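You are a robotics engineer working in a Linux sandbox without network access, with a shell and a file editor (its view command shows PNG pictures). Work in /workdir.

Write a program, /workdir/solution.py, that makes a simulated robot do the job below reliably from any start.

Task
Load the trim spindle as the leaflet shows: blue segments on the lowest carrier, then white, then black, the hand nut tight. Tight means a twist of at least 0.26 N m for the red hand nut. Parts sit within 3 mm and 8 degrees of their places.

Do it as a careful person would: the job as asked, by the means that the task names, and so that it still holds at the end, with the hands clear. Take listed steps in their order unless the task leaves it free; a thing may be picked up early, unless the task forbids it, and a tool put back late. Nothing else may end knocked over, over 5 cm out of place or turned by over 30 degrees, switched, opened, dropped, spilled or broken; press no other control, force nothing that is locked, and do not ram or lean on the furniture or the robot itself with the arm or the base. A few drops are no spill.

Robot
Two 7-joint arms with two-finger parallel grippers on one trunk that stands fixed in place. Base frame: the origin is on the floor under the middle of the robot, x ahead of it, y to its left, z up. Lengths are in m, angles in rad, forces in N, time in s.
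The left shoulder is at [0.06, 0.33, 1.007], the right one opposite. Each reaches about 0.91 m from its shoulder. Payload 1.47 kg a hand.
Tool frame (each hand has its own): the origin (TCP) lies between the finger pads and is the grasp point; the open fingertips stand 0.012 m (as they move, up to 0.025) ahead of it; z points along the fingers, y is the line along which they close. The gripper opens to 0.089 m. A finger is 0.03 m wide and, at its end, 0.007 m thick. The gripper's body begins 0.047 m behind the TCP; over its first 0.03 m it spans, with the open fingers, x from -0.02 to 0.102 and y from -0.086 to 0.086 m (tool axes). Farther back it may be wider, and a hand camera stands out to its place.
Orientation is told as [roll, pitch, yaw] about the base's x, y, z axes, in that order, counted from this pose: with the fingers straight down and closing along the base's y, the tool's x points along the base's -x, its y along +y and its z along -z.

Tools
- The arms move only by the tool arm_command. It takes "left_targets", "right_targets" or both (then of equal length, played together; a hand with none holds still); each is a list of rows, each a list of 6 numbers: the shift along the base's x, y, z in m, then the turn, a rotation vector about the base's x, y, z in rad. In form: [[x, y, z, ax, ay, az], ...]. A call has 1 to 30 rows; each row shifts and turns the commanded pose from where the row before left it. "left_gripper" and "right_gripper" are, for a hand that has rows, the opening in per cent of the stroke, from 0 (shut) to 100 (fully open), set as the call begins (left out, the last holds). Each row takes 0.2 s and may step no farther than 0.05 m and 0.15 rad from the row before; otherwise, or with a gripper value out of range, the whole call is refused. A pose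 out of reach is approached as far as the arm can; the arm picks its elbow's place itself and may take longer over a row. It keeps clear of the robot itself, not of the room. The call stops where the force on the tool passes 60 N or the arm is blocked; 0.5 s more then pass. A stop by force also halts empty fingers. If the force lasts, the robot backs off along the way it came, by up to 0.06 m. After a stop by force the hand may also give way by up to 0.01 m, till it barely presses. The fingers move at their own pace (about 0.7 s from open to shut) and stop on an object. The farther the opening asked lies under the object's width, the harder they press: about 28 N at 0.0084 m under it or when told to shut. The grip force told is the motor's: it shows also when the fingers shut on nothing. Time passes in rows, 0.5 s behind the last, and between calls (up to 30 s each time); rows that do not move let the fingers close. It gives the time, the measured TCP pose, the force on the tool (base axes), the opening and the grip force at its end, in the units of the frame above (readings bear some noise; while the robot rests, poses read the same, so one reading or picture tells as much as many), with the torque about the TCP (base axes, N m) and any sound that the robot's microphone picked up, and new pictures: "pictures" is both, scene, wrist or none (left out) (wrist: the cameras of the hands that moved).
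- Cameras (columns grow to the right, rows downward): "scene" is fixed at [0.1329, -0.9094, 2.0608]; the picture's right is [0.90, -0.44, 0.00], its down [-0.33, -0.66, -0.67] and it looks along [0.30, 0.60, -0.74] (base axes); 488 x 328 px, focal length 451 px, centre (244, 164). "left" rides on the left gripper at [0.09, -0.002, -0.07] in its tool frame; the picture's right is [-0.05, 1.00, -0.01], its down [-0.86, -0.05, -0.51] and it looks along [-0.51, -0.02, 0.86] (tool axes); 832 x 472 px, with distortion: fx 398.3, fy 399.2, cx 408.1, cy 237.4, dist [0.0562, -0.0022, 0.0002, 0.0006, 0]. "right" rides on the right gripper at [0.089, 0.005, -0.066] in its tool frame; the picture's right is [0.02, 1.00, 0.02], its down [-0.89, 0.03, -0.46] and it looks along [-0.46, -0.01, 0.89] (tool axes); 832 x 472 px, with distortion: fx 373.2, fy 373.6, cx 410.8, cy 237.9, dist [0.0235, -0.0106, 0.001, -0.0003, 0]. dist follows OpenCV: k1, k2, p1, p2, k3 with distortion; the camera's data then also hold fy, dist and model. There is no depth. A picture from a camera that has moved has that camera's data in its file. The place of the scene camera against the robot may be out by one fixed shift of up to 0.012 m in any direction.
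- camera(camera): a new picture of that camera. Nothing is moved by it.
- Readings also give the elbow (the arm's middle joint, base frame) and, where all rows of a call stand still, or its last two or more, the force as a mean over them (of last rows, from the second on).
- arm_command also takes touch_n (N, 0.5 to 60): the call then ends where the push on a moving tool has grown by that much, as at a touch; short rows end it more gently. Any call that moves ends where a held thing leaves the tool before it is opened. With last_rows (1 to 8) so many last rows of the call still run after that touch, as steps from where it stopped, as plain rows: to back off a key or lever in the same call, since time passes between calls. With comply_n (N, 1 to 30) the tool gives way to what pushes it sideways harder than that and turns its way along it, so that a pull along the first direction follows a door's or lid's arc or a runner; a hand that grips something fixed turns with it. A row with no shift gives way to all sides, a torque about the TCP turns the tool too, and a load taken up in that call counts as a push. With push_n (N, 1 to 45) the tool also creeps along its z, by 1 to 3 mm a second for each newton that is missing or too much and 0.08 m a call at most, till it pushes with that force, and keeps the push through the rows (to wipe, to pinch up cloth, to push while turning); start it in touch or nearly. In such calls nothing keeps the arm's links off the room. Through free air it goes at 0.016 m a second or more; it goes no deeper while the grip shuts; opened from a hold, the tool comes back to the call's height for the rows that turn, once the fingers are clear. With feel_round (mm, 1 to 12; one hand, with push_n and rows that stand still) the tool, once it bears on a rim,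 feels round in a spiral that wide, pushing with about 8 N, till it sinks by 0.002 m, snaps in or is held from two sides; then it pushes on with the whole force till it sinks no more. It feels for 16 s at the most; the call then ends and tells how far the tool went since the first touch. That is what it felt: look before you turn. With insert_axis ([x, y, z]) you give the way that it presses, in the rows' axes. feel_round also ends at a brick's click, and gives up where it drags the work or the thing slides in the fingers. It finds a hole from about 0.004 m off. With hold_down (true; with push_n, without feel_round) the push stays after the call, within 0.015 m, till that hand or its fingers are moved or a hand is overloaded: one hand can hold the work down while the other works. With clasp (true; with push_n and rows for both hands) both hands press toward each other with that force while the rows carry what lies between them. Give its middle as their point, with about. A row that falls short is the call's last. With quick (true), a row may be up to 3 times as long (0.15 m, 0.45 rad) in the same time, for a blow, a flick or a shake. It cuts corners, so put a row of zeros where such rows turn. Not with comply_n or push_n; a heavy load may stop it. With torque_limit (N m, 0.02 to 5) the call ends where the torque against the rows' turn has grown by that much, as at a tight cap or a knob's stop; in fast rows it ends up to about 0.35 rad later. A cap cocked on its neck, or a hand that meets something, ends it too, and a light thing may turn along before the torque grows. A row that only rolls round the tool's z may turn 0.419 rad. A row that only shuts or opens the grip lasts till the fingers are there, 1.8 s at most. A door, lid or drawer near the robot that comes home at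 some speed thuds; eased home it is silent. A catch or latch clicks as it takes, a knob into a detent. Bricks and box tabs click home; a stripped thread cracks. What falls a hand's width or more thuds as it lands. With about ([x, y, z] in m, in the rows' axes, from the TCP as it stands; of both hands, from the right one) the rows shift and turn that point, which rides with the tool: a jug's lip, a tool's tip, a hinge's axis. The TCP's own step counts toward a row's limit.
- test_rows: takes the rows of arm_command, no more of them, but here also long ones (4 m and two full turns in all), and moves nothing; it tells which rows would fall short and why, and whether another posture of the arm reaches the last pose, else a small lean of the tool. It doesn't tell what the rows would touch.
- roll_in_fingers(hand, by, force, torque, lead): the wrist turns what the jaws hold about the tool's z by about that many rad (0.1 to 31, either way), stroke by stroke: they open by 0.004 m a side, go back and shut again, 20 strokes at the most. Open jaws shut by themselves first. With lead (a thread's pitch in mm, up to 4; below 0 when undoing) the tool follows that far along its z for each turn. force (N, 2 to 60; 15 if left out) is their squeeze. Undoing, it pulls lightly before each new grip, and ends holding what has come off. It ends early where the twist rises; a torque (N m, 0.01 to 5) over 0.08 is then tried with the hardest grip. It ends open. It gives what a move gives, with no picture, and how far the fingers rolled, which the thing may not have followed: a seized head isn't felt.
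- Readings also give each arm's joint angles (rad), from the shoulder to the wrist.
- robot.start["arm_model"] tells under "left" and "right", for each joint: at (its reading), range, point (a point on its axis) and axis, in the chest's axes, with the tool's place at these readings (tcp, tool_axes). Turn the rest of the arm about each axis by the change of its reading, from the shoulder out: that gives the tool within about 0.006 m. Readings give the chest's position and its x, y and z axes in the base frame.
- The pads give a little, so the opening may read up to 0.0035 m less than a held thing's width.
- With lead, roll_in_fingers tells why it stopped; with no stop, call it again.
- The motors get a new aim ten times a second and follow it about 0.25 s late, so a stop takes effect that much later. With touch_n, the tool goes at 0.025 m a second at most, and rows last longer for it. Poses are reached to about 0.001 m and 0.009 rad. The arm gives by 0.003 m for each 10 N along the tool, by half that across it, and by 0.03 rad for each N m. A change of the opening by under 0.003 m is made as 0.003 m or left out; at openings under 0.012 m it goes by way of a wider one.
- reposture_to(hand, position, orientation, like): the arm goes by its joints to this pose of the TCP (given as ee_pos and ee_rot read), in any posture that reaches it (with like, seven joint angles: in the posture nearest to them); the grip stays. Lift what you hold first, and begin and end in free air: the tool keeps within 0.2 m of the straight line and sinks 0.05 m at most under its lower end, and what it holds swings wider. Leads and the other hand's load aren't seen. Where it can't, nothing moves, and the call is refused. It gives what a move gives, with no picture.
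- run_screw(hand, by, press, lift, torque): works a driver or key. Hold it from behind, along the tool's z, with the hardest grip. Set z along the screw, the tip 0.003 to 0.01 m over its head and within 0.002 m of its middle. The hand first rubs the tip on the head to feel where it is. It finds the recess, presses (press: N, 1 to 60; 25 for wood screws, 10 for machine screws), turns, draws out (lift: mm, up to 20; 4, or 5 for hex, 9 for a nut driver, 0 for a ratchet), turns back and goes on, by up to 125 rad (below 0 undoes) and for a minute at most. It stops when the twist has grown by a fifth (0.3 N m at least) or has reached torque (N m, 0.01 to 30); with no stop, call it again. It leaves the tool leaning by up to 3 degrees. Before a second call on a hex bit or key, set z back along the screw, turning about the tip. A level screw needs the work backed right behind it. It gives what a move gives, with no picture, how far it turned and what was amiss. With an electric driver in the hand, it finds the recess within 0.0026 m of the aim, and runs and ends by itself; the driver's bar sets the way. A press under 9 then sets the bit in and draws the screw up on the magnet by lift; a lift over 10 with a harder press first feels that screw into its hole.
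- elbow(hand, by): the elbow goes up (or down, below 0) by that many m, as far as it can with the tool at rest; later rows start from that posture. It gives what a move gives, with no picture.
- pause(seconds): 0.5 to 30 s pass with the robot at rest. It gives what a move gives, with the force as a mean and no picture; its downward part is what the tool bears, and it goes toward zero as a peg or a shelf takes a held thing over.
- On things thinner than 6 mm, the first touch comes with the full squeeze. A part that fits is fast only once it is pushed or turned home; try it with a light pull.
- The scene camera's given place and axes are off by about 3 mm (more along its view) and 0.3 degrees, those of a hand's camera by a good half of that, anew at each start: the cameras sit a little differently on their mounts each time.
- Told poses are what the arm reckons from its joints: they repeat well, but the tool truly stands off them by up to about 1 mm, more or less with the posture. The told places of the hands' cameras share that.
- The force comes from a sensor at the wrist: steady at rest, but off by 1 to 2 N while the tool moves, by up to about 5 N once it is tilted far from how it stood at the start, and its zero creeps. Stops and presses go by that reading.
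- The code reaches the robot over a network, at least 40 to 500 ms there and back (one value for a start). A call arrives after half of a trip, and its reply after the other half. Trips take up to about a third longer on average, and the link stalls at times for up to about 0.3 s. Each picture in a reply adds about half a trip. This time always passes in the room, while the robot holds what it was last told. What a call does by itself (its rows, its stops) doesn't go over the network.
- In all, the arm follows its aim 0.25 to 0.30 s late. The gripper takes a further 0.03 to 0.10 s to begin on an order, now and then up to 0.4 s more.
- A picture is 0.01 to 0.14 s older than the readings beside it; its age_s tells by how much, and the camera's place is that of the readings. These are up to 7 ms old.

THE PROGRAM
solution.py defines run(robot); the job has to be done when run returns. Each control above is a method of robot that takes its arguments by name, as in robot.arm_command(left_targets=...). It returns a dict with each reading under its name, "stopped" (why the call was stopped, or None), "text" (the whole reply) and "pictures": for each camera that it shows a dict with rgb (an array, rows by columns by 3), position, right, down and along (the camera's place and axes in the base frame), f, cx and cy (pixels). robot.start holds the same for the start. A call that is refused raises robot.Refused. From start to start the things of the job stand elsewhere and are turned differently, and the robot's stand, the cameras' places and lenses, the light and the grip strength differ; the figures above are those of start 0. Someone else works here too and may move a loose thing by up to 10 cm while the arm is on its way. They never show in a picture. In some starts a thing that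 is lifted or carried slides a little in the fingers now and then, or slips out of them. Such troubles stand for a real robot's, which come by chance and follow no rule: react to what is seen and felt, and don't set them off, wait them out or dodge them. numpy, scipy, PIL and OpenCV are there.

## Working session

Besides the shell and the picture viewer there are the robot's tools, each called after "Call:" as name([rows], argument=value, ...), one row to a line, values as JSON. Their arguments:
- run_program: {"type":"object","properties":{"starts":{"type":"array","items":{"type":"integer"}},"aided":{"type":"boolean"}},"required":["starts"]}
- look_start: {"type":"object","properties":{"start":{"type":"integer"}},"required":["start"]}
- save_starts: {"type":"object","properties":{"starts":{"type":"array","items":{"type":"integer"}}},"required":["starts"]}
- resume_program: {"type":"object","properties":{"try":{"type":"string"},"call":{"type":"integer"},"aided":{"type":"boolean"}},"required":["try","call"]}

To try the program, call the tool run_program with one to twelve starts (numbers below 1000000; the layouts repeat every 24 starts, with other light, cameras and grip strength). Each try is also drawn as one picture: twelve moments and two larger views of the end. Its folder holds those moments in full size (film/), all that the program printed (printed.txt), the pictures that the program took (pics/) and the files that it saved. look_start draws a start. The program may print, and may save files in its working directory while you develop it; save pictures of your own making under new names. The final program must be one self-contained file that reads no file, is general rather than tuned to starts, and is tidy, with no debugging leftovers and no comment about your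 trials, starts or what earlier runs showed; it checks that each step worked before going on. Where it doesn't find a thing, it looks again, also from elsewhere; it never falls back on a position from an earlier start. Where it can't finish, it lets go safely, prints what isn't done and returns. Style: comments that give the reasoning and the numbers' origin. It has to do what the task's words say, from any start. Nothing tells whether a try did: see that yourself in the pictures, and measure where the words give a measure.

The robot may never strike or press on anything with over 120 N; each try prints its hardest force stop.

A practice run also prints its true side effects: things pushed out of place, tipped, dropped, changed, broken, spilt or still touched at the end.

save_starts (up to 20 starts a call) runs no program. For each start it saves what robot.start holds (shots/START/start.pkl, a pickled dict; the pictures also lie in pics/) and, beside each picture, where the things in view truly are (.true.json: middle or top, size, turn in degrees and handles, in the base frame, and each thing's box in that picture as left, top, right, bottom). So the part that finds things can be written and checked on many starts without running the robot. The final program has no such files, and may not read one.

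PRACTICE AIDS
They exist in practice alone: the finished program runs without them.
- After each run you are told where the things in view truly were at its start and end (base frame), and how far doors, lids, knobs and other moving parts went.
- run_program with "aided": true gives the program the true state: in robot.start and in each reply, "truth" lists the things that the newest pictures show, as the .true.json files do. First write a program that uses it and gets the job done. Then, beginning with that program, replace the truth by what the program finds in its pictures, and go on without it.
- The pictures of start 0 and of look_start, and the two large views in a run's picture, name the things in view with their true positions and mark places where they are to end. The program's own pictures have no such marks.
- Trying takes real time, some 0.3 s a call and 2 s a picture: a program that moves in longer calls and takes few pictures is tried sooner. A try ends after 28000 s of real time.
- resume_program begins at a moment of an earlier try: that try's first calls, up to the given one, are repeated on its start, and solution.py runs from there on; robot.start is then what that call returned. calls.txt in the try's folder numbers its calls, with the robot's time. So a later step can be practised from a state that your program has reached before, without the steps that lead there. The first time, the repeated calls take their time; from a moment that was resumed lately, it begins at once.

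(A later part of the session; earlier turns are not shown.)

```bash
cd /workdir && cat src/f_job.py | head -400
```

```text
# ----------------------------------------------------------------------------- the job

# Where each camera looks straight down from, as (ahead, inward) from its shoulder. From
# 0.4 m up, the first round covers all that the arms reach; the second sees it from elsewhere.
LOOKOUTS = ([(0.54, 0.01), (0.70, 0.02), (0.70, 0.25), (0.54, 0.25)],
            [(0.48, 0.12), (0.62, 0.30), (0.77, 0.14), (0.64, -0.04)])
EASY_REACH = 0.6        # from the shoulder, as seen from above, for an upright tool
SNUG = 0.15             # N m: well under the twist that turns the loose stand along
TIGHT = 0.34            # N m: the 0.26 asked for, and the 0.08 by which readings jitter
PATIENCE = 20           # setbacks in a row, or moves without a part seated, before giving up


class Unfinished(Exception):
    """There is no way on."""


class Job:
    def __init__(self, robot):
        self.robot = robot
        self.hands = [Hand(robot, name) for name in HANDS]
        self.scene = None
        self.tight = False

    # ----- getting about

    def make_way_for(self, hand):
        for other in self.hands:
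            if other is not hand or hand.splayed() and not hand.held:
                LOG("splayed", hand.name) if other is hand else 0
                other.park()

    def heights(self, hand, way, obstacles, opening):
        """The least height of the tool at each pose of a way, for 8 mm of clearance."""
        points = np.vstack([hand_points(opening), *([hand.held.hull()] if hand.held else [])])
        return np.array([T[2, 3] + obstacles.lack(hand, T, points) + 8 * MM for T in way])

    def fly(self, hand, goal):
        """Take the hand to a pose aloft, over everything. An empty one opens fully."""
        self.make_way_for(hand)
        scene, across = self.scene, np.array([hand.T, *hand.way(hand.T, goal, 0.02)])
        levels = [self.heights(hand, across, Obstacles(scene, scene.parts, 14 * MM, slope),
                               STROKE).max() for slope in (Obstacles.STEEP, Obstacles.GENTLE)]
        level = next((z for z in np.clip(levels, scene.aloft, None) if z < scene.aloft + 0.1
                      and hand.reaches(at_height(across, z), -4).all()), scene.aloft)
        corners = [at_height(T, max(level, T[2, 3])) for T in (hand.T, goal)]
        hand.go(*corners, goal, opening=None if hand.held else STROKE)

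    def low_way(self, hand, goal):
        """Poses that take a held part round things rather than over them, and no higher than
        it must go, so that it has not far to fall should it slip."""
        scene = self.scene
        straight = np.array([hand.T, *hand.way(hand.T, goal, max(apart(hand.T, goal) / 30, 0.005))])
        t = np.linspace(0, 1, len(straight))[:, None]
        bulges = [(0, 0, 0)] + [polar(r, k * QUARTER / 2, 0) for r in (0.07, 0.14) for k in range(8)
                                if r < apart(hand.T, goal)]
        floor = scene.bench + 0.05      # the fingertips pass over any segment
        for slope in (Obstacles.STEEP, Obstacles.GENTLE):
            obstacles, ways = Obstacles(scene, scene.parts, 8 * MM, slope), []
            for bulge in bulges:
                way = straight.copy()
                way[:, :3, 3] += 27 / 4 * t ** 2 * (1 - t) * bulge      # widest at two thirds
                z = self.heights(hand, way, obstacles, round(hand.read("width"), 3)).clip(floor)
                z[[0, -1]] = np.maximum(z[[0, -1]], way[[0, -1], 2, 3])
                z = ndimage.maximum_filter1d(z, 3)
                way = at_height(way, np.minimum(np.maximum.accumulate(z),   # up once, down once
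                                                np.maximum.accumulate(z[::-1])[::-1]))
                if (z.max() < scene.aloft + 0.05 and hand.reaches(way, -4).all()
                        and (scene.clear[cells_of(way[:, :3, 3])].all() or not any(bulge))):
                    ways.append(way)
            if ways:
                return min(ways, key=lambda way: apart(way[1:], way[:-1])
                           @ (way[1:, 2, 3] - scene.bench) ** 2)
        return at_height(straight, max(scene.aloft, goal[2, 3]))

    def carry(self, hand, place):
        """Bring the held part to a pose in free air. The hand feels its way, since someone may
        have moved things after they were last seen."""
        goal = place @ inv(hand.held.T)
        way = self.low_way(hand, goal)
        LOG("way", len(way), apart(way[1:], way[:-1]).sum(), np.round((way[::3, 2, 3] - self.scene.bench) * 1e3).astype(int))
        if hand.go(*way, goal, rests=0, touch_n=10):
            self.scene.mishaps.append(goal)
            raise Setback(f"the {hand.held} met something on its way")

    def rise(self, hand):
        if hand.T[2, 3] < self.scene.aloft - 5 * MM:
            hand.go(at_height(hand.T, self.scene.aloft))

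    # ----- looking

    def lookouts(self, spots, bench):
        for hand in sorted(self.hands, key=lambda hand: hand.parked):
            self.make_way_for(hand)
            x, y, _ = hand.shoulder
            for ahead, inward in spots:
                hand.go(hand.looking_down(x + ahead, y - np.sign(y) * inward, bench + 0.39))
                yield hand, hand.look()

    def get_acquainted(self):
        """Find the parts, their scale and the bench's height, and true up the cameras."""
        for hand in self.hands:
            hand.park()
        looks = []
        for spots in LOOKOUTS:
            for hand, view in self.lookouts(spots, BENCH_GUESS):
                looks.append((hand, view))
                views = [view for _, view in looks]
                if self.scene:
                    self.scene.observe(view)
                elif len(views) > 1 and (carrier := triangulate_carrier(views)):
                    self.scene = Scene(carrier)
                    for earlier in views[::-1]:
                        self.scene.observe(earlier)
            if self.scene and self.scene.stand and not self.scene.missing():
                break
        scene = self.scene
        if not scene or not scene.stand:
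            raise Unfinished("the stand and its carriers are not to be seen")
        LOG("tri", self.scene.bench, self.scene.scale, self.scene.missing())
        first, second = sorted(self.hands, key=lambda hand: hand.parked)
        for hand in first, second:
            height = self.feel_bench(hand)
            if hand is first:
                scene.set_bench(height)
            hand.sag = height - scene.bench
            own = [view.moved(pose((0, 0, -hand.sag))) for by, view in looks if by is hand]
            own += self.look_around(self.crowded_place(hand), hand)
            hand.mount = true_mount(own, scene.loose)
            for view in own:
                view.camera = view.camera @ hand.mount
            looks = [look for look in looks if look[0] is not hand] + [(hand, view) for view in own]
        scene.rescale([view for _, view in looks])
        scene.forget_sightings()
        LOG("felt", self.scene.bench, self.scene.scale, second.sag)

    def feel_bench(self, hand):
        """The bench's height, by a light touch at the roomiest place in reach."""
        scene, opening = self.scene, 0.02
        room = depth_in(scene.work_area() & ~covered(scene.parts, 0))[::8, ::8].ravel()
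        tools = poses_at(MAP[::8, ::8].reshape(-1, 2), scene.bench + fingertip(opening), [np.pi])
        obstacles = Obstacles(scene, scene.parts, 10 * MM, Obstacles.STEEP)
        tried = []
        for T in tools[np.argsort(-room)[:300], 0] @ DOWN:
            if (hand.reaches(at_height(T, scene.aloft), 30) and all(apart(T, U) > 0.04 for U in tried)
                    and obstacles.admit(hand, raised(T, 2 * MM), hand_points(opening))):
                tried.append(T)
                self.fly(hand, at_height(T, scene.aloft))
                hand.go(raised(T, 0.04), opening=opening, pace=0.025)
                touched = hand.go(raised(T, -0.012), touch_n=3, pace=0.005)
                height = hand.T[2, 3] - fingertip(opening)
                self.rise(hand)
                if touched and height < scene.bench + 8 * MM:      # else it met a part
                    return height
        raise Unfinished("the bench is not to be felt")

    def crowded_place(self, hand):
        """The part that has most others round it, of those in easy reach."""
        places = np.array([part.T[:2, 3] for part in self.scene.loose])
        crowd = np.exp(-np.linalg.norm(places[:, None] - places, axis=2) / 0.1).sum(1)
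        too_far = (np.linalg.norm(places - hand.shoulder[:2], axis=1) - EASY_REACH).clip(0)
        return places[np.argmax(crowd - 20 * too_far)]

    def look_around(self, place, hand=None):
        """Close pictures of a place from three sides, by this hand or else the nearer one."""
        hand = hand or min(self.hands, key=lambda hand: np.linalg.norm(place - hand.shoulder[:2]))
        way = place - hand.shoulder[:2]
        spot = hand.shoulder[:2] + way * min(1, EASY_REACH / np.linalg.norm(way))
        views = []
        for turn in np.arctan2(-way[1], -way[0]) + np.array([-2, 0, 2]):
            self.fly(hand, pose((*spot, self.scene.aloft), (0, 0, turn)) @ DOWN)
            views.append(hand.look())
        return views

    def find_everything(self):
        """Look over the bench, from one place after the other, till the spindle and all the
        parts are found. What turns up in a new place may have fallen, and gets a close look."""
        scene = self.scene
        scene.forget_sightings()
        last_place = min(self.hands, key=lambda hand: hand.parked).T
        for spots in LOOKOUTS:
            known, views = list(scene.loose), []
            for _, view in self.lookouts(spots, scene.bench):
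                views.append(view)
                scene.observe(view)
                if scene.complete():
                    break
            for part in [part for part in scene.loose if part not in known]:
                scene.loose.remove(part)
                self.examine(part)
            for shape, colour in scene.missing():
                self.search(Part(shape, last_place, scene.scale, colour), views)
            if scene.complete():
                return

    def search(self, part, views):
        """Look for a part that isn't upright on the bench: where it was lost, and then wherever
        these pictures and some of the spindle show something like it."""
        if self.examine(part):
            return
        views += self.look_around(self.scene.stand.T[:2, 3])
        area = np.vstack(self.scene.footprints)[:, :2]          # it may bounce a good 10 cm
        finds = self.scene.find_fallen(part, views, area.min(0) - 0.12, area.max(0) + 0.12)
        LOG("coarse", [(round(s, 2), np.round(p.T[:3, 3], 3).tolist()) for s, p in finds[:3]])
        guesses = [guess for k, (support, guess) in enumerate(finds) if support
                   and all(apart(guess.T, better.T) > 0.05 for _, better in finds[:k])]
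        for guess in guesses[:4]:
            if self.examine(guess):
                return

    def examine(self, guess):
        """Look closely for a fallen part round a guessed place. Returns whether it is there."""
        place = guess.T[:2, 3]
        finds = self.scene.find_fallen(guess, self.look_around(place), place - 0.09, place + 0.09)
        LOG("examine", guess, [round(s, 2) for s, p in finds[:4]], *[p.T for s, p in finds[:1]])
        if not finds or finds[0][0] < SUPPORTED + 0.05:
            return False
        self.scene.note_fallen(finds[0][1])
        return True

    def inspect_spindle(self):
        """Look at the spindle from aloft, across two corners of its post. This tells how the
        post is turned, and how high the parts on top sit."""
        scene, views = self.scene, []
        tools = [at_height(scene.stand.T @ yawed((k + 0.5) * QUARTER) @ pose((-0.02, 0, 0)) @ DOWN,
                           scene.aloft) for k in range(4)]
        for _ in range(2):
            choices = [(hand, T) for hand in self.hands for T in tools if hand.reaches(T, 5)]
            if not choices:
                raise Setback("the stand is out of reach")
            hand, T = min(choices, key=lambda c: 30 * c[0].parked + len(c[0].way(c[0].T, c[1])))
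            tools = [other for other in tools if other is not T]
            self.fly(hand, T)
            view, before = hand.look(), scene.stand.T
            if not scene.track_spindle(view) or apart(before, scene.stand.T) > 0.01:
                raise Setback("the stand has been moved")
            # The pictures disagree a little on where the spindle is; the last one holds.
            views = [earlier.moved(scene.stand.T @ inv(before)) for earlier in views] + [view]
        post = scene.stand.at(scene.stand.T)
        fit_upright(post, views, scene.stack)
        turn = wrap(yaw_of(post.T) - yaw_of(scene.stand.T), QUARTER)
        LOG("post", turn / DEG, [round(wrap(yaw_of(c.T) - yaw_of(post.T), QUARTER) / DEG, 1) for c in scene.carriers])
        if not scene.stack or abs(turn) < 6 * DEG:      # the carriers' slack allows no more
            scene.stand.T, scene.stand.seen_from = scene.stand.T @ yawed(turn), 0
        for part in scene.top_tier:
            self.check_seated(part, views)

    def check_seated(self, part, views):
        """Take a part off the books of the spindle unless the pictures show it in its seat.
        A segment is too small for one picture to tell its height."""
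        scene, seen = self.scene, part.at(part.T)
        others = [other for other in [scene.stand, *scene.stack] if other is not part]
        doubt = (spread(xy=1.5, z=2 * (len(views) > 1), tilt=4, yaw=3) if part.shape is Segment
                 else spread(xy=1, z=5, tilt=1, yaw=3 * (part.shape is Carrier)))
        support = fit(seen, views, doubt, others)
        LOG("seated", part, support, inv(part.T) @ seen.T)
        if support < SUPPORTED - 0.05 or not is_seated(seen.T, part.T):
            scene.stack.remove(part)
            raise Setback(f"the {part} is not in its seat")
        if part.shape is Carrier:
            part.T = at_height(levelled(seen.T), part.T[2, 3])

    # ----- handling

    def confirm(self, part, view):
        """See that a part still is where the plan has it, and find its place exactly."""
        scene, planned, colour = self.scene, part.T, part.colour
        scene.observe(view)
        seen = part.at(part.T)
        others = [other for other in [scene.stand, *scene.stack] if other is not part]
        if part in scene.loose and fit_upright(seen, [view], others) < SUPPORTED - 0.05:
            scene.loose.remove(part)
        if (part not in scene.parts or part.colour != colour or apart(seen.T, planned) > 6 * MM
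                or abs(yaw_of(inv(planned) @ seen.T)) > 8 * DEG):
            raise Setback(f"the {part} is not where it was")
        part.T = seen.T

    def take(self, move):
        """Look at a part once more from above, and grip it."""
        scene, (part, hand, grip) = self.scene, move[:3]
        self.fly(hand, scene.overlooking(part.T @ grip.approach))
        if not part.astray:             # that has just been seen from three sides
            self.confirm(part, hand.look())
        goal = part.T @ grip.approach
        above = np.ptp(part.hull()[:, 2]) - part.size(TIP_HEIGHT[part.shape]) + 0.015
        lifting = part in scene.loose
        if lifting:                     # should the grip fail, it has to be looked for anew
            scene.loose.remove(part)
        hand.go(at_height(goal, scene.aloft), raised(goal, above), opening=grip.opening, pace=0.025)
        scene.mishaps.append(goal)
        if hand.go(goal, touch_n=6, pace=0.005) and hand.T[2, 3] > goal[2, 3] + 3 * MM:
            raise Setback(f"the fingers met something on their way to the {part}")
        hand.jaws(0)
        if abs(hand.read("width") - grip.width) > 4 * MM:
            hand.jaws(grip.opening)
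            raise Setback(f"the fingers have no proper hold of the {part}")
        scene.mishaps.pop()
        held = inv(hand.T) @ goal @ inv(grip.T)
        held[1, 3] = inv(grip.T)[1, 3]  # the jaws have centred it
        hand.held = part.at(held) if lifting else None

    def let_go(self, hand):
        """Open the fingers just clear of the part. Returns it, where it then is."""
        part, hand.held = hand.held.at(hand.T @ hand.held.T), None
        hand.jaws(hand.read("width") + 8 * MM)
        return part

    def look_at_held(self, hand):
        """A picture, in which the held part is found anew: it may have slid in the fingers."""
        view, held = hand.look(), hand.held
        turns = held.shape is not Nut
        still, slid = held.at(held.T), held.at(held.T)
        supports = [fit(still, [view.from_tool()], spread(xy=1.2, z=0.5, tilt=0.5, yaw=2 * turns)),
                    fit(slid, [view.from_tool()], spread(xy=3, z=3, tilt=5, yaw=4 * turns)) - 0.03]
        hand.held = (still, slid)[np.argmax(supports)]
        LOG("held", held, np.round(supports, 2), inv(held.T) @ hand.held.T)
        return view

    def set_down(self, hand, place):
        self.carry(hand, raised(place, 0.025))
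        self.look_at_held(hand)
        hand.go(raised(place @ inv(hand.held.T), -4 * MM), touch_n=4, pace=0.005)
        part = self.let_go(hand)
        # Unless it went upright onto the bench itself, it has to be looked for.
        if tilt_of(part.T) < 8 * DEG and part.T[2, 3] < self.scene.bench + 4 * MM:
            self.scene.loose.append(part.at(at_height(levelled(part.T), self.scene.bench)))
        self.rise(hand)

    def slide_stand(self, move):
        """The stand weighs about what a hand may lift, so it is slid. Raising the hand by
        2.5 mm takes some 8 N, half its weight, off the bench."""
        hand = move.hand
        self.take(move)
        before = hand.T
        goal = at_height(move.place @ move.grip.T, before[2, 3])
        try:
            hand.go(raised(before, 2.5 * MM))
            hand.go(raised(goal, 2.5 * MM), touch_n=25, pace=0.005)
            hand.go(at_height(hand.T, before[2, 3]))
        finally:
            hand.jaws(move.grip.opening)
        self.scene.move_spindle(at_height(levelled(hand.T @ inv(before) @ move.part.T),
                                          move.part.T[2, 3]) @ inv(move.part.T))
        self.rise(hand)

    def line_up(self, hand, seat, height):
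        """Hold the part at this height over its seat, by a picture that shows both. Returns
        the tool's pose for the part in its seat."""
        scene = self.scene
        self.carry(hand, raised(scene.top.T @ seat, height))
        for _ in range(3):
            view, before = self.look_at_held(hand), scene.top.T
            found = scene.track_spindle(view)
            if not found or apart(before, scene.top.T) > 8 * MM:
                raise Setback("the stand has been moved")
            goal = scene.top.T @ seat @ inv(hand.held.T)
            if tilt_of(hand.T @ hand.held.T) > 12 * DEG or apart(goal, hand.T) > 12 * MM:
                raise Setback(f"the {hand.held} has slid too far in the fingers")
            if apart(goal, hand.T) < 3 * MM and tilt_of(hand.T @ hand.held.T) < 2 * DEG:
                break
            hand.go(raised(goal, height), touch_n=8)
        return goal

    def seat_segment(self, hand, seat):
        goal = self.line_up(hand, seat, 0.02)
        # The arm's error is alike through one descent, so the second leg makes it good.
        if not hand.go(raised(goal, 9 * MM), touch_n=4, pace=0.004):
            hand.go(raised(goal, 5.5 * MM), raised(goal, -3 * MM), touch_n=4, pace=0.002)
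        LOG("down", hand.held, hand.reading["stopped"] is not None, inv(goal) @ hand.T)
        if hand.T[2, 3] - goal[2, 3] > 6 * MM:
            raise Setback(f"the {hand.held} met something over its pocket")
        if hand.T[2, 3] - goal[2, 3] > 1.7 * MM:        # half the pocket's depth
            hand.command([STILL] * 2, push_n=5, feel_round=3, insert_axis=[0, 0, -1])
            LOG("felt", hand.held, hand.reading["stopped"], inv(goal) @ hand.T)
        self.leave_seated(hand, seat, 0.03)

    def seat_carrier(self, hand, seat):
        stand = self.scene.stand
        stud_top, shoulder = stand.points([(0, 0, Stand.height), (0, 0, Stand.shoulder)])[:, 2]
        seat_z = (self.scene.top.T @ seat)[2, 3]
        goal = self.line_up(hand, seat, stud_top - seat_z + 0.01)
        # The stud would meet the palm, 47 mm behind the TCP, before the lowest carrier is
        # home. That one slides the last bit down the post by itself.
        end = at_height(goal, max(goal[2, 3] - 2 * MM, stud_top - 0.044))
        if not hand.go(raised(goal, shoulder - seat_z + 6 * MM), touch_n=6, pace=0.005):
            hand.go(raised(goal, shoulder - seat_z + 2 * MM), end, touch_n=8, pace=0.005)
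        for twist in (0, 0, 4, -8):     # it may catch on the stud, and again on the post's end
            LOG("down", hand.held, hand.reading["stopped"], inv(goal) @ hand.T)
            if hand.T[2, 3] < end[2, 3] + 8 * MM:
                return self.leave_seated(hand, seat, self.scene.aloft - hand.T[2, 3])
            if twist:
                hand.command([[0, 0, 2 * MM, 0, 0, twist * DEG]])
            hand.command([STILL] * 2, push_n=8, feel_round=3, insert_axis=[0, 0, -1])
        raise Setback("the carrier doesn't go down the post")

    def leave_seated(self, hand, seat, height):
        """Let go, back off by this height, and see that the part sits."""
        scene, seated = self.scene, self.scene.top.T @ seat
        part = self.let_go(hand)
        if apart(part.T, seated) > 3 * MM:      # feeling for the seat has dragged the stand
            scene.move_spindle(pose((*(part.T - seated)[:2, 3], 0)))
```

```bash
cd /workdir && sed -n 400,560p src/f_job.py; cat src/c_arm.py
```

```text
            scene.move_spindle(pose((*(part.T - seated)[:2, 3], 0)))
        part.T = scene.top.T @ seat
        scene.stack.append(part)
        hand.go(raised(hand.T, height))
        view = hand.look()
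        scene.track_spindle(view)
        self.check_seated(part, [view])
        self.rise(hand)

    def seat_nut(self, hand, seat):
        stud = self.scene.stand.points((0, 0, Stand.height))[2] - (self.scene.top.T @ seat)[2, 3]
        goal = self.line_up(hand, seat, stud + 0.01)
        hand.go(raised(goal, stud + 3 * MM), goal, touch_n=3, pace=0.003)
        LOG("down", hand.held, hand.reading["stopped"], inv(goal) @ hand.T)
        hand.command([STILL] * 2, push_n=6, feel_round=3)
        LOG("felt", hand.held, hand.reading["stopped"], inv(goal) @ hand.T)
        nut, hand.held = hand.held, None
        for _ in range(6):              # each call makes nearly three of at most twelve turns
            snug = hand.roll(30, torque=SNUG)
            LOG("roll", nut, (hand.reading["stopped"], hand.reading.get("fingers rolled")), inv(goal) @ hand.T)
            if snug:
                break
        hand.go(raised(hand.T, 0.03))
        view = hand.look()
        nut = nut.at(self.scene.top.T @ seat)
        self.scene.stack.append(nut)
        self.scene.track_spindle(view)
        self.check_seated(nut, [view])
        self.rise(hand)

    def unscrew(self, hand):
        """Take off a nut that has not run down to its seat."""
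        for _ in range(6):
            hand.roll(-30)
            LOG("undo", hand.reading["stopped"], hand.reading.get("fingers rolled"), hand.read("width"), hand.T)
            if hand.read("gripper_force") > 1:  # the fingers stay shut on what has come off
                return hand.jaws(0)
        hand.held = None
        raise Unfinished("the nut is stuck on the stud")

    def tighten(self):
        scene, nut = self.scene, self.scene.stack[-1]
        choices = [(hand, grip) for grip in seating_grips(nut) for hand in self.hands
                   if hand.reaches(at_height(nut.T @ grip.T, scene.aloft), 5)]
        if not choices:
            raise Unfinished("the nut is out of reach")
        hand, grip = min(choices, key=lambda c: 9 * c[0].parked + abs(c[0].posture(nut.T @ c[1].T)[2] - 1))
        zero = hand.read("wrist_torque")[2]
        self.take(Move(nut, hand, grip, None, None))
        # The twist grows by 0.05 N m a step. If seven steps don't do it, the stand is
        # turning along, and has to be pressed onto the bench.
        twists, lowest = [0, 0, 0], hand.T[2, 3] - 5 * MM
        for press in [{}] * 7 + [{"push_n": 10, "hold_down": True}] * 7:
            hand.command([[0, 0, 0, 0, 0, -0.025]] * 2, **press)
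            twists.append(hand.read("wrist_torque")[2] - zero)
            self.tight = np.mean(twists[-3:]) > TIGHT
            if self.tight or hand.T[2, 3] < lowest:     # the pads may slide down the nut
                break
        LOG("twists", np.round(twists[3:], 2))
        hand.jaws(grip.opening)
        hand.go(raised(hand.T, 0.05))

    # ----- the whole

    def plan(self):
        scene = self.scene
        if scene.missing():
            self.find_everything()
        kind, _ = scene.wanted()
        if not any(part.kind == kind for part in scene.loose):
            raise Unfinished(f"no {name_of(kind)} is to be found")
        careful, bold = (Planner(scene, self.hands, bold) for bold in (False, True))
        move = (careful.tidy_one() or bold.tidy_one() or careful.stand_move() or bold.stand_move()
                or careful.seat_one() or bold.seat_one() or careful.ready_one() or bold.ready_one()
                or bold.make_room())
        if not move:
            raise Unfinished(f"no {name_of(kind)} can be brought to its seat")
        return move

    def step(self):
        scene = self.scene
        if len(scene.stack) == len(ORDER):
            return self.tighten()
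        move = self.plan()
        if move.seat is not None and move.part.shape is not Segment:
            self.inspect_spindle()
            move = self.plan()
        LOG("MOVE", move)
        if move.part not in scene.loose:
            return self.slide_stand(move)
        on_stud = move.part.shape is Nut and apart(move.part.T, scene.stand.T) < 5 * MM
        self.take(move)
        if on_stud:
            self.unscrew(move.hand)
        if move.seat is None:
            return self.set_down(move.hand, move.place)
        seating = {Segment: self.seat_segment, Carrier: self.seat_carrier, Nut: self.seat_nut}
        seating[move.part.shape](move.hand, move.seat)

    def empty(self, hand):
        """Take a hand aloft, after setting down whatever it holds."""
        self.rise(hand)
        if hand.held:
            place = Planner(self.scene, self.hands, True).resting_place(hand)
            self.fly(hand, at_height(place @ inv(hand.held.T), self.scene.aloft))
            self.set_down(hand, place)

    def work(self):
        self.get_acquainted()
        best, idle, upset = 0, 0, False
        while not self.tight:
            try:
                if upset:
                    for hand in self.hands:
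                        self.empty(hand)
                    self.find_everything()
                    upset = False
                self.step()
            except (Setback, self.robot.Refused) as setback:
                print(f"Setback: {setback}.")
                upset = True
            idle = 0 if len(self.scene.stack) > best else idle + 1
            best = max(best, len(self.scene.stack))
            if idle > PATIENCE:
                raise Unfinished("too many tries have brought nothing")

    def withdraw(self):
        """Leave the hands empty and clear, however the work has ended."""
        for hand in self.hands:
            if self.scene:
                with suppress(Setback, self.robot.Refused):
                    self.empty(hand)
            with suppress(Setback, self.robot.Refused):
                if hand.held:           # no good place was to be had: onto what lies beneath
                    hand.go(at_height(hand.T, self.scene.bench), touch_n=4, pace=0.005)
                    self.let_go(hand)
                    self.rise(hand)
            with suppress(self.robot.Refused):
                hand.park()


def run(robot):
    job = Job(robot)
    try:
        job.work()
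        print("The spindle is loaded and its nut is tight.")
    except (Unfinished, Setback, robot.Refused) as reason:
        left = Counter(map(name_of, ORDER[len(job.scene.stack) if job.scene else 0:]))
        steps = [f"putting on {count} x {name}" for name, count in left.items()]
        print(f"Stopped: {reason}. Not done: {', '.join([*steps, 'tightening the nut'])}.")
    finally:
        job.withdraw()
# ---------------------------------------------------------------------------- the arms
# From the robot's arm model: shoulder to elbow, elbow to wrist, the angle between that
# line and the forearm's own axis, and the wrist's place behind and beside the TCP.
UPPER_ARM, FOREARM, FOREARM_KINK = 0.2976, 0.3511, 0.2227
WRIST_BEHIND, WRIST_BESIDE = 0.2468, 0.076
REACH = 0.644           # shoulder to wrist; the straight arm is 0.649
ROLL_RANGE = 2.85       # the last joint's 3.05, less 0.2 for where the arm puts its elbow
HOME_JOINTS = [0, -0.7, 0, 2.4, 0, 1.4, 0]  # drawn in, the elbow up, every twist at mid range
STILL = [0.0] * 6


class Setback(Exception):
    """A step went wrong. Things are then looked at afresh, and the rest is planned anew."""


class Hand:
    def __init__(self, robot, name):
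        self.robot, self.name, self.reading = robot, name, robot.start
        self.shoulder = np.add(robot.start["chest position"],
                               robot.start["arm_model"][name]["point"][0])
        self.mount = np.eye(4)          # the camera's true pose, in its told one
        self.sag = 0.0                  # how much lower the tool is than the arm reckons
        self.held = None                # the part in the fingers, posed in the tool frame
        self.parked = False

    def read(self, what):
        return self.reading[f"{self.name}_{what}"]

    @property
    def T(self):
        turn = Rotation.from_euler("xyz", self.read("ee_rot")).as_rotvec()
        return raised(pose(self.read("ee_pos"), turn), -self.sag) @ DOWN

    def posture(self, T):
        """For tool poses, with the elbow up: the wrist's place, the forearm's direction, and
        the last joint's roll, which is 0 with the camera turned away from the shoulder."""
        x, z = T[..., :3, 0], T[..., :3, 2]
        behind = T[..., :3, 3] - WRIST_BEHIND * z - self.shoulder
        forearm = unit(behind * (1, 1, 0))
        for _ in range(4):              # wrist and forearm depend on each other
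            beside = unit(np.cross(z, np.cross(forearm, z)))
            wrist = behind - WRIST_BESIDE * beside
            span = np.linalg.norm(wrist, axis=-1, keepdims=True)
            cosine = (span ** 2 + FOREARM ** 2 - UPPER_ARM ** 2) / (2 * span * FOREARM)
            rise = np.arcsin(wrist[..., 2:] / span) - np.arccos(cosine.clip(-1, 1)) - FOREARM_KINK
            forearm = unit(wrist * (1, 1, 0)) * np.cos(rise) + np.sin(rise) * (0, 0, 1)
        roll = np.arctan2((np.cross(x, beside) * z).sum(-1), (x * beside).sum(-1))
        return wrist + self.shoulder, forearm, roll

    def reaches(self, T, spare):
        """Whether tool poses are in reach, with that many mm and a third as many degrees to
        spare. The wrist must stay bent: a straight one flips over at any sideways move."""
        wrist, forearm, roll = self.posture(T)
        return ((np.linalg.norm(wrist - self.shoulder, axis=-1) < REACH - spare * MM)
                & ((forearm * T[..., :3, 2]).sum(-1) < np.cos((14 + spare / 3) * DEG))
                & (abs(roll) < ROLL_RANGE - spare / 3 * DEG))

    def forearm_points(self, T):
        """The underside of wrist and forearm, which come low when the tool leans."""
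        wrist, forearm, _ = self.posture(T)
        along, across = np.mgrid[-0.25:0.06:0.012, -0.1:0.1:0.012].reshape(2, -1, 1)
        return wrist + along * forearm + across * unit(np.cross(forearm, (0, 0, 1))) - (0, 0, 0.06)

    def way(self, A, B, pace=0.04):
        """Poses on the straight way from A to B, a row apart. The tool turns that way round
        which keeps the last joint off its stops."""
        yaws = [yaw_of(T @ DOWN) for T in (A, B)]
        leans = [turn_of(T @ DOWN @ yawed(-yaw)) for T, yaw in zip((A, B), yaws)]
        roll = self.posture(B)[2] - self.posture(A)[2]
        turn = roll + wrap(yaws[1] - yaws[0] - roll)
        shift, lean = (B - A)[:3, 3], leans[1] - leans[0]
        count = 1 + int(max(np.linalg.norm(shift) / pace,
                            (abs(turn) + np.linalg.norm(lean)) / 0.14))
        return [pose(A[:3, 3] + t * shift, leans[0] + t * lean) @ yawed(yaws[0] + t * turn) @ DOWN
                for t in np.linspace(0, 1, count + 1)[1:]]

    def command(self, rows, opening=None, **options):
        """Play rows. Returns why they stopped early, if they did."""
        if opening is not None:
            options[f"{self.name}_gripper"] = float(min(100 * opening / STROKE, 100))
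        for first in range(0, len(rows), 30):
            options[f"{self.name}_targets"] = np.array(rows[first:first + 30], float).tolist()
            self.reading, self.parked = self.robot.arm_command(**options), False
            if self.reading["stopped"]:
                break
        if self.held and "left the tool" in (self.reading["stopped"] or ""):
            part, self.held = self.held, None
            raise Setback(f"the {part} slipped out of the fingers")
        return self.reading["stopped"]

    def go(self, *corners, pace=0.04, rests=2, **options):
        """Go by straight lines through these poses. The arm lags by a row or two, so it rests
        that long at each corner. Returns whether a touch ended it."""
        for _ in range(2):              # rows count from the aim, which a push leaves astray
            poses = [self.T]
            for corner in corners:
                poses += poses[-1:] * rests + self.way(poses[-1], corner, pace)
            poses = poses[rests:]
            rows = [[*(B - A)[:3, 3], *turn_of(B @ inv(A))] for A, B in zip(poses, poses[1:])]
            stopped = self.command(rows, **options)
            if stopped and "touch_n" not in options:
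                raise Setback(f"the {self.name} arm {stopped}")
            corners, miss = corners[-1:], inv(corners[-1]) @ self.T
            if stopped or (np.linalg.norm(miss[:3, 3]) < 5 * MM
                           and np.linalg.norm(turn_of(miss)) < 3 * DEG):
                return bool(stopped)
            LOG("short", miss)
        raise Setback(f"the {self.name} arm fell short")

    def jaws(self, opening):
        self.command([STILL], opening)

    def roll(self, angle, **limit):
        """Screw the nut on or off between the fingers. Returns whether the limit was reached."""
        self.reading = self.robot.roll_in_fingers(hand=self.name, by=angle,
                                                  lead=float(np.sign(angle) * Nut.pitch), **limit)
        return "rose to the torque" in (self.reading["stopped"] or "")

    def splayed(self):
        """Whether the elbow has crept out to the side, as it does when the arm works far off."""
        ahead = unit((self.T[:3, 3] - self.shoulder) * (1, 1, 0))
        return abs(np.cross(ahead, self.read("elbow") - self.shoulder)[2]) > 0.12

    def park(self):
        """Draw the arm in before its shoulder, out of the other's way. Going there by the
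        joints also brings the elbow back up, away from the wall beside the bench."""
        if not self.parked:
            self.reading = self.robot.reposture_to(
                hand=self.name, position=(self.shoulder + (0.28, 0, 0.03)).tolist(),
                orientation=[0, 0, np.pi], like=HOME_JOINTS)
            self.parked = True

    def look(self):
        picture = self.robot.camera(camera=self.name)["pictures"][self.name]
        camera = raised(pose(picture["position"]), -self.sag)
        camera[:3, :3] = np.transpose([picture[axis] for axis in ("right", "down", "along")])
        return View(picture, camera @ self.mount, self.T, self.read("width"), self.held)

    def looking_down(self, x, y, z):
        """The tool pose that puts the camera at this point, looking straight down. On its
        mount it is turned by 30 degrees toward the fingers."""
        return pose((x, y, z), (0, -30 * DEG, 0)) @ yawed(np.pi) @ DOWN @ pose((-0.09, 0, 0.07))
```

```bash
cd /workdir && cat src/d_scene.py; cat dev/rs.py dev/t5.py dev/ed.py dev/hooks.py dev/build.py
```

```text
# -------------------------------------------------------------- what stands on the bench

CELL = 2 * MM
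MAP = np.stack(np.mgrid[0.2:1.15:CELL, -0.75:0.85:CELL], axis=-1)   # all that the arms reach
ORDER = [*(kind for tier in TIERS for kind in [(Carrier, "red")] + 4 * [(Segment, tier)]),
         (Nut, "red")]


def cells_of(points):
    index = np.rint((points[..., :2] - MAP[0, 0]) / CELL).astype(int)
    return tuple(index[..., k].clip(0, MAP.shape[k] - 1) for k in (0, 1))


def disc(radius):
    side = np.arange(-int(radius / CELL), int(radius / CELL) + 1) * CELL
    return (np.hypot(side, side[:, None]) <= radius + CELL / 4).astype(np.uint8)


def depth_in(mask):
    """For each cell, how far it lies inside the mask."""
    return cv2.distanceTransform(mask.astype(np.uint8), cv2.DIST_L2, 5) * CELL


def enclosed(clouds, margin):
    """The cells that lie within a margin of any of these clouds' convex outlines."""
    mask = np.zeros(MAP.shape[:2], np.uint8)
    for points in clouds:
        corners = np.stack(cells_of(points)[::-1], axis=-1).astype(np.int32)
        cv2.fillConvexPoly(mask, cv2.convexHull(corners), 1)
    return cv2.dilate(mask, disc(margin)) > 0


def covered(parts, margin):
    return enclosed([part.hull() for part in parts], margin)


def is_seated(T, seat):
    """On a pocket's rim a segment would stand 3 mm high, or lean by 9 degrees."""
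    return apart(T, seat) < 2.6 * MM and (T - seat)[2, 3] < 2 * MM and tilt_of(T) < 6 * DEG


class Scene:
    def __init__(self, carrier):
        self.bench, self.scale = carrier.T[2, 3], carrier.scale
        self.stand = None
        self.stack = []                 # what sits on the stand, in the order it was put on
        self.loose = [carrier]
        # The cells of the map that are known to be bench, with nothing on it but parts.
        self.clear = np.zeros(MAP.shape[:2], bool)
        self.footprints = []            # points over which parts have stood
        self.mishaps = []               # tool poses on the way to which something was met

    @property
    def parts(self):
        return self.loose + self.stack + ([self.stand] if self.stand else [])

    @property
    def carriers(self):
        return [part for part in self.stack if part.shape is Carrier]

    @property
    def top(self):
        """The part that the next one goes onto."""
        return [self.stand, *self.carriers][-1]

    @property
    def top_tier(self):
        """The segments on the top carrier."""
        above = self.stack[self.stack.index(self.top) + 1:] if self.stack else []
        return [part for part in above if part.shape is Segment]

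    @property
    def aloft(self):
        """The TCP's height at which the fingers pass 15 mm or more over the stud."""
        return self.bench + (Stand.height * self.scale + 40) * MM

    def overlooking(self, T):
        """The pose aloft from which the camera sees what the tool is to grip at T."""
        return at_height(T @ pose((0, 0, -0.08)), self.aloft)

    def set_bench(self, height):
        self.bench = height
        for part in self.parts:
            part.T = at_height(part.T, height)

    def rescale(self, views):
        """With the bench's height known, the carriers tell the set's scale."""
        scales = []
        for part in self.loose:
            showing = [view for view in views if view.sees(part.hull()).mean() > 0.9]
            if part.shape is Carrier and fit(part, showing, spread(xy=3, scale=0.01)) > SUPPORTED:
                scales.append(part.scale)
        self.scale = np.median(scales or [self.scale])
        for part in self.parts:
            part.scale = self.scale

    def missing(self):
        return list(Counter(ORDER) - Counter(part.kind for part in self.loose + self.stack))

    def forget_sightings(self):
        for part in self.parts:
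            part.seen_from = np.inf

    def complete(self):
        """Whether the stand has been seen since then, and no part is unaccounted for."""
        return self.stand.seen_from < np.inf and not self.missing()

    def wanted(self):
        """The kind of part that the leaflet asks for next, and the seats that are free for
        it, as poses relative to the top part."""
        tier, step = divmod(len(self.stack), 5)
        top = self.top
        if step:
            seats = [yawed(k * QUARTER) @ pose(top.size(Carrier.pocket)) for k in range(4)]
            return (Segment, TIERS[tier]), [seat for seat in seats if all(
                apart(top.T @ seat, part.T) > 0.02 for part in self.top_tier)]
        seat = pose(top.size((0, 0, Carrier.height if tier else Stand.foot)))
        if tier == len(TIERS):
            return (Nut, "red"), [seat]
        # A carrier has some slack on the post, so it is squared to the post itself.
        return (Carrier, "red"), [seat @ yawed(yaw_of(self.stand.T) - yaw_of(top.T))]

    def work_area(self):
        """The clear cells among the parts. Beyond them a wall might pass for bench."""
        return self.clear & enclosed([np.vstack(self.footprints)], 0.02)

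    def bare_in(self, view):
        if not self.clear.any():
            return bare_bench(view, self.loose[0].surround())
        known = (self.clear & ~covered(self.parts, 0.02))[::5, ::5]
        return bare_bench(view, np.insert(MAP[::5, ::5][known], 2, self.bench, axis=-1))

    def observe(self, view):
        """Take in what a picture shows: bare bench, parts, and places that parts have left."""
        bare = self.bare_in(view)
        pixels = view.project(np.insert(MAP, 2, self.bench, axis=-1))
        self.clear |= view.frames(pixels) & (view.sample(pixels, bare) > 0.5)
        if self.stack and view.sees(self.top.hull()).mean() > 0.7:
            if self.track_spindle(view, trust=False):
                self.stand.seen_from = 0
        finds = find_parts(view, bare, self.bench, self.scale)
        noted = [self.note(find, view) for find in finds]
        self.loose = [part for part in self.loose if part in noted
                      or view.share(bare, part.points(part.shape.core)) < 0.6]
        self.footprints += [find.hull()[::8] for find in finds]
        # Edges, and the strips that parts hide, never show as bare.
        self.clear = cv2.morphologyEx((self.clear | covered(finds, 0.012)).astype(np.uint8),
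                                      cv2.MORPH_CLOSE, disc(0.008)) > 0

    def note(self, find, view):
        """Enter a find, as the known part that lay there or as a new one."""
        find.seen_from = np.linalg.norm(find.middle() - view.camera[:3, 3])
        if find.shape is Stand:
            if self.stack:
                return None
            known = self.stand = self.stand or find
            self.loose = [part for part in self.loose if part.astray or not overlap(part, find)]
        elif any(overlap(find, part) for part in self.parts
                 if part is self.stand or part.astray and part.colour == find.colour):
            return None
        else:
            there = [part for part in self.loose if overlap(part, find) and not part.astray]
            known = next((part for part in there if part.shape is find.shape), find)
            if known is find and any(part.shape.radius > find.shape.radius for part in there):
                return None             # a stretch of a larger part's rim
            self.loose = [part for part in self.loose if part not in there] + [known]
        if find.seen_from < known.seen_from or apart(find.T, known.T) > 6 * MM:
            turn = wrap(yaw_of(find.T) - yaw_of(known.T), find.shape.period or 2 * np.pi)
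            known.T = pose(find.T[:3, 3], (0, 0, yaw_of(known.T) + turn * (find.shape is not Nut)))
            known.colour, known.seen_from = find.colour, find.seen_from
        return known

    def find_fallen(self, part, views, low, high):
        """Look for a part that may lie on others, askew or overturned: on the spindle, and
        between two corners on the bench. Returns supports and finds, the best first."""
        looks = [(view, bare, np.log(np.median(view.rgb[bare > 0], axis=0) + 10))
                 for view in views if (bare := self.bare_in(view)).any()]
        axis = self.stand.T[:2, 3]
        boxes = [((*low, self.bench + 0.007), (*high, self.bench + 0.036)),
                 ((*axis - 0.08, self.top.T[2, 3] + 0.012), (*axis + 0.08, self.bench + 0.155))]
        guesses = [guess for box in boxes for guess in fallen_guesses(part, views, *box)]
        # Most things end on the bench itself. No one place and roll may use up all the tries.
        guesses.sort(key=lambda guess: 0.1 * (guess[1].bottom() > self.bench + 3 * MM) - guess[0])
        tried, finds = [], []
        for _, trial in guesses:
            if sum(apart(T, trial.T) < 0.02 and np.allclose(T[2, :3], trial.T[2, :3])
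                   for T in tried) >= 2:
                continue
            near = [other for other in self.parts if apart(other.T, trial.T) < 0.13]
            if showing := self.showing(trial, looks, near):
                tried.append(trial.T)
                for doubt in spread(xy=2, z=3, tilt=10, yaw=4), spread(xy=1, z=1, tilt=5, yaw=2):
                    support = fit(trial, showing, doubt, near)
                # One picture alone doesn't tell the height, and counts by half.
                finds.append((support * min(len(self.showing(trial, looks, near)) / 2, 1), trial))
                if len(finds) == 40:
                    break
        return sorted(finds, key=lambda find: -find[0])

    def showing(self, trial, looks, near):
        """The pictures that show a guessed part. There are none if it can't be there: inside
        another thing, or where they show bare bench, another colour or a known part like it."""
        core = trial.points(trial.shape.core)
        if (self.clear[cells_of(core)].mean() < 0.8 or trial.bottom() < self.bench - 3 * MM
                or any(other.contains(core).mean() > 0.3 for other in near)):
            return []
        alike = [part for part in near if part.shape is trial.shape and part not in self.carriers]
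        views, unexplained = [], []
        for view, bare, bench in looks:
            seen = core[view.sees(core, near)]
            if len(seen) > 0.6 * len(core):
                colour = colour_name(np.median(view.shades(seen), axis=0) - bench)
                glare = trial.shape is Segment and colour == "white"
                if view.share(bare, seen) > 0.3 or colour != trial.colour and not glare:
                    return []
                views.append(view)
                unexplained.append(view.sees(2 * seen - view.camera[:3, 3], alike).mean())
        return views if views and np.mean(unexplained) > 0.4 else []

    def note_fallen(self, part):
        """Enter a fallen part: as seated if it has dropped into its seat, else as loose."""
        kind, seats = self.wanted()
        for seat in seats * (kind == part.kind):
            seated = self.top.T @ seat
            turn = wrap(yaw_of(inv(seated) @ part.T), part.shape.period or DEG)
            if is_seated(part.T, seated) and abs(turn) < 7 * DEG:
                return self.stack.append(part.at(seated))
        if tilt_of(part.T) < 8 * DEG and part.T[2, 3] < self.bench + 3 * MM:
            part.T = at_height(levelled(part.T), self.bench)
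        else:
            part.astray = True
        self.loose.append(part)

    def track_spindle(self, view, trust=True):
        """Find the top part in a picture, and move the whole spindle along with it. From a
        picture not to be trusted for fine work, only a gross move is taken. Returns
        whether the spindle was found."""
        top = self.top
        others = [part for part in [self.stand, *self.stack] if part is not top]
        seen = top.at(top.T)
        # The arm's reckoning is out by up to 1 mm, with the posture, in height too.
        support = fit(seen, [view], spread(xy=3, z=trust, yaw=2 * (top.shape is Carrier)), others)
        LOG("track", support, inv(top.T) @ seen.T) if trust else 0
        if support < SUPPORTED - 0.04:
            trials = [top.at(T) for T in outline_matches(view, top.shape, top.T[2, 3], top.scale)]
            seen = next((trial for trial in trials[:4] if looks_like(trial, view) == top.colour
                         and fit_upright(trial, [view], others) > SUPPORTED), None)
            if seen is None:
                return False
            turn = wrap(yaw_of(seen.T) - yaw_of(top.T), QUARTER)
            seen.T = pose(seen.T[:3, 3], (0, 0, yaw_of(top.T) + turn))
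        if trust or apart(seen.T, top.T) > 6 * MM:
            self.move_spindle(seen.T @ inv(top.T))
        return True

    def move_spindle(self, change):
        for part in [self.stand, *self.stack]:
            part.T = change @ part.T


class Obstacles:
    """How high things reach over each cell of the map, widened by a margin. Of whatever is
    neither bench nor part only the outline is known, so it is taken to rise from there:
    steeply like a bottle, or gently like the leaflet, which leans back at 50 degrees."""
    STEEP, GENTLE = 6.0, 1.3

    def __init__(self, scene, parts, margin, slope):
        before_bench = ~np.maximum.accumulate(scene.clear) & (MAP[..., 0] < 0.6)
        depth = depth_in(~scene.clear & ~(before_bench & scene.clear.any(0)))
        heights = (depth > 0) * np.minimum(0.03 + slope * depth, 0.3)
        for part in parts:
            hull = part.hull()
            np.maximum.at(heights, cells_of(hull), hull[:, 2] - scene.bench)
        self.top = scene.bench + cv2.dilate(heights, disc(margin))

    def lack(self, hand, T, points):
        """By how much the tool has to rise for the arm and these points of its frame to pass
        over everything. The fingers' shape is known best; what is behind them gets 5 mm more."""
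        points = apply(T, points) - np.outer(points[:, 2] < -0.02, (0, 0, 5 * MM))
        points = np.vstack([points, hand.forearm_points(T)])
        return (self.top[cells_of(points)] - points[:, 2]).max()

    def admit(self, hand, T, points):
        return self.lack(hand, T, points) < -MM
from show import *
import os
def scene_at(run,n,first=14):
    d=f'/workdir/runs/{run}'; v=loadv(f'{d}/v{n}.pkl')
    st=parts_of(v,'stand')[0]
    cache=f'/tmp/clear_{run}.pkl'
    if os.path.exists(cache): clear,fp=pickle.load(open(cache,'rb'))
    else:
        v0=loadv(f'{d}/v{first}.pkl'); car=[p for p in parts_of(v0,'loose') if p.shape is Carrier][0]
        s=Scene(car)
        for k in list(range(first,-1,-1))+list(range(first)): s.observe(loadv(f'{d}/v{k}.pkl'))
        clear,fp=s.clear,s.footprints; pickle.dump((clear,fp),open(cache,'wb'))
    sc=Scene(st); sc.bench=np.median([p.T[2,3] for p in parts_of(v,'loose')]); sc.stand=st; sc.stack=parts_of(v,'stack'); sc.loose=parts_of(v,'loose'); sc.clear=clear; sc.footprints=fp
    for p in sc.loose: p.astray=tilt_of(p.T)>0.01 or p.T[2,3]>sc.bench+0.003
    r=FakeRobot(int(run.split('start')[1])); hands=[Hand(r,h) for h in HANDS]
    return sc,hands
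from rs import *
run='025_start21'; n=len(glob.glob(f'/workdir/runs/{run}/v*.pkl'))-2
sc,hands=scene_at(run,n); cv2.imwrite('m1.png',cv2.resize(draw(sc)[20:400,30:650],None,fx=1.6,fy=1.6))
P=Planner(sc,hands,True); p=P.wanted_parts()[0]; ob=P.obstacles([p]); print(p.T[:3,3],yaw_of(p.T)/DEG)
for g in carrying_grips(p):
    T=p.T@g.approach
    for h in hands:
        way=np.array([sc.overlooking(T), at_height(T, sc.aloft), T]); w,f,r=h.posture(way); d=np.linalg.norm(w-h.shoulder,axis=1)
        if d.max()<0.68: print(h.name,round(g.lean/DEG),round(g.twist/DEG),round(g.width*1e3),d,np.round(np.arccos((f*way[:,:3,2]).sum(1))/DEG),r.round(1),round(ob.lack(h,T,g.points)*1e3))
def sub(f,*pairs):
    import glob
    p=glob.glob(f'/workdir/src/{f}*.py')[0]; s=open(p).read()
    for a,b in zip(pairs[::2],pairs[1::2]):
        assert s.count(a)==1,(s.count(a),a)
        s=s.replace(a,b)
    open(p,'w').write(s)
def between(f,a,b,new):
    import glob
    p=glob.glob(f'/workdir/src/{f}*.py')[0]; s=open(p).read()
    assert s.count(a)==1,(s.count(a),a)
    i=s.index(a); j=s.index(b,i) if b else len(s)
    open(p,'w').write(s[:i]+new+s[j:])
import pickle, time, traceback
np.set_printoptions(precision=2, suppress=True, linewidth=200)
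_S = dict(n=0, job=None)
_log = open('log.txt', 'w')
def _fmt(a):
    if isinstance(a, np.ndarray) and a.shape == (4, 4):
        return f'{np.round(a[:3,3]*1e3,1)}mm {np.round(turn_of(a)/DEG,1)}deg'
    if isinstance(a, Move):
        g = a.grip
        return (f'{a.part} at {np.round(a.part.T[:2,3],3).tolist()} {yaw_of(a.part.T)/DEG:.0f} {a.hand.name} lean {g.lean/DEG:.0f} w {g.width*1e3:.0f} tw {g.twist/DEG:.0f} '
                + ('SEAT' if a.seat is not None else f'-> {np.round(a.place[:2,3],3).tolist()} {yaw_of(a.place)/DEG:.0f}'))
    if isinstance(a, (float, np.floating)): return f'{a:.4g}'
    return str(a)[:150]
def LOG(*a):
    job = _S['job']; t = max(h.reading.get('clock', 0) for h in job.hands) if job else 0
    _log.write(f'{t:6.1f} v{_S["n"]-1} ' + ' '.join(map(_fmt, a)) + '\n'); _log.flush()
_look = Hand.look
def _look2(self):
    v = _look(self); d = dict(v.__dict__); d['rgb'] = d['rgb'].astype(np.float16); d['held'] = []
    sc = _S['job'].scene
    if sc: d['parts'] = [(p.shape.name, p.T, p.scale, p.colour, w) for w, ps in (('loose', sc.loose), ('stack', sc.stack), ('stand', [sc.stand]), ('held', [self.held])) for p in ps if p]
    d['truth'] = _S.get('truth')
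    pickle.dump(d, open(f'v{_S["n"]}.pkl', 'wb')); _S['n'] += 1
    return v
Hand.look = _look2
_init = Job.__init__
def _init2(self, robot): _init(self, robot); _S['job'] = self
Job.__init__ = _init2
_print = print
def print(*a): LOG('PRINT', *a); _print(*a)
_calls = open('calls_log.txt', 'w')
class _Proxy:
    def __init__(s, r): s._r = r; s._n = 0
    def __getattr__(s, k):
        f = getattr(s._r, k)
        if k in ('start', 'Refused'): return f
        def g(**kw):
            s._n += 1
            h = kw.get('hand') or kw.get('camera') or ('left' if 'left_targets' in kw else 'right')
            d = {a: (f'{len(b)}x{np.round(np.sum(b,0)*[1e3,1e3,1e3,57.3,57.3,57.3],1).tolist()}' if a.endswith('targets') else b) for a, b in kw.items() if a not in ('like','hand','position','orientation')}
            try: r = f(**kw)
            except Exception as e:
                _calls.write(f'{s._n} {k} {d} REFUSED {e}\n'); raise
            if k == 'camera': _S['truth'] = r.get('truth')
            else:
                _calls.write(f'{s._n} {r.get("clock")} {k[:3]} {d} -> {np.round(np.array(r[h+"_ee_pos"])*1e3,1)} {np.round(np.array(r[h+"_ee_rot"])*57.3,1)} F{r[h+"_force"]} T{r[h+"_wrist_torque"]} E{np.round(r[h+"_elbow"],2).tolist()} Q{np.round(r[h+"_joint angles"],2).tolist()} w{r[h+"_width"]} g{r[h+"_gripper_force"]} {r["stopped"] or ""}'
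                             + (' TEXT ' + r['text'].replace('\n', ' | ') if 'push_n' in kw or k.startswith('roll') or 'thud' in r['text'] else '') + '\n'); _calls.flush()
            return r
        return g
_run = run
def run(robot): _run(_Proxy(robot))
import sys,glob,re
src='\n\n'.join(open(f).read() for f in sorted(glob.glob('/workdir/src/*.py')))
if 'final' in sys.argv:
    src=''.join(l for l in src.splitlines(True) if not re.match(r'\s*LOG\(',l))
else:
    src+='\n\n'+open('/workdir/dev/hooks.py').read()
    for a in sys.argv[1:]: src+='\n\n'+open(a).read()
open('/workdir/solution.py','w').write(src); compile(src,'solution.py','exec'); print(len(src.splitlines()),'lines')
```

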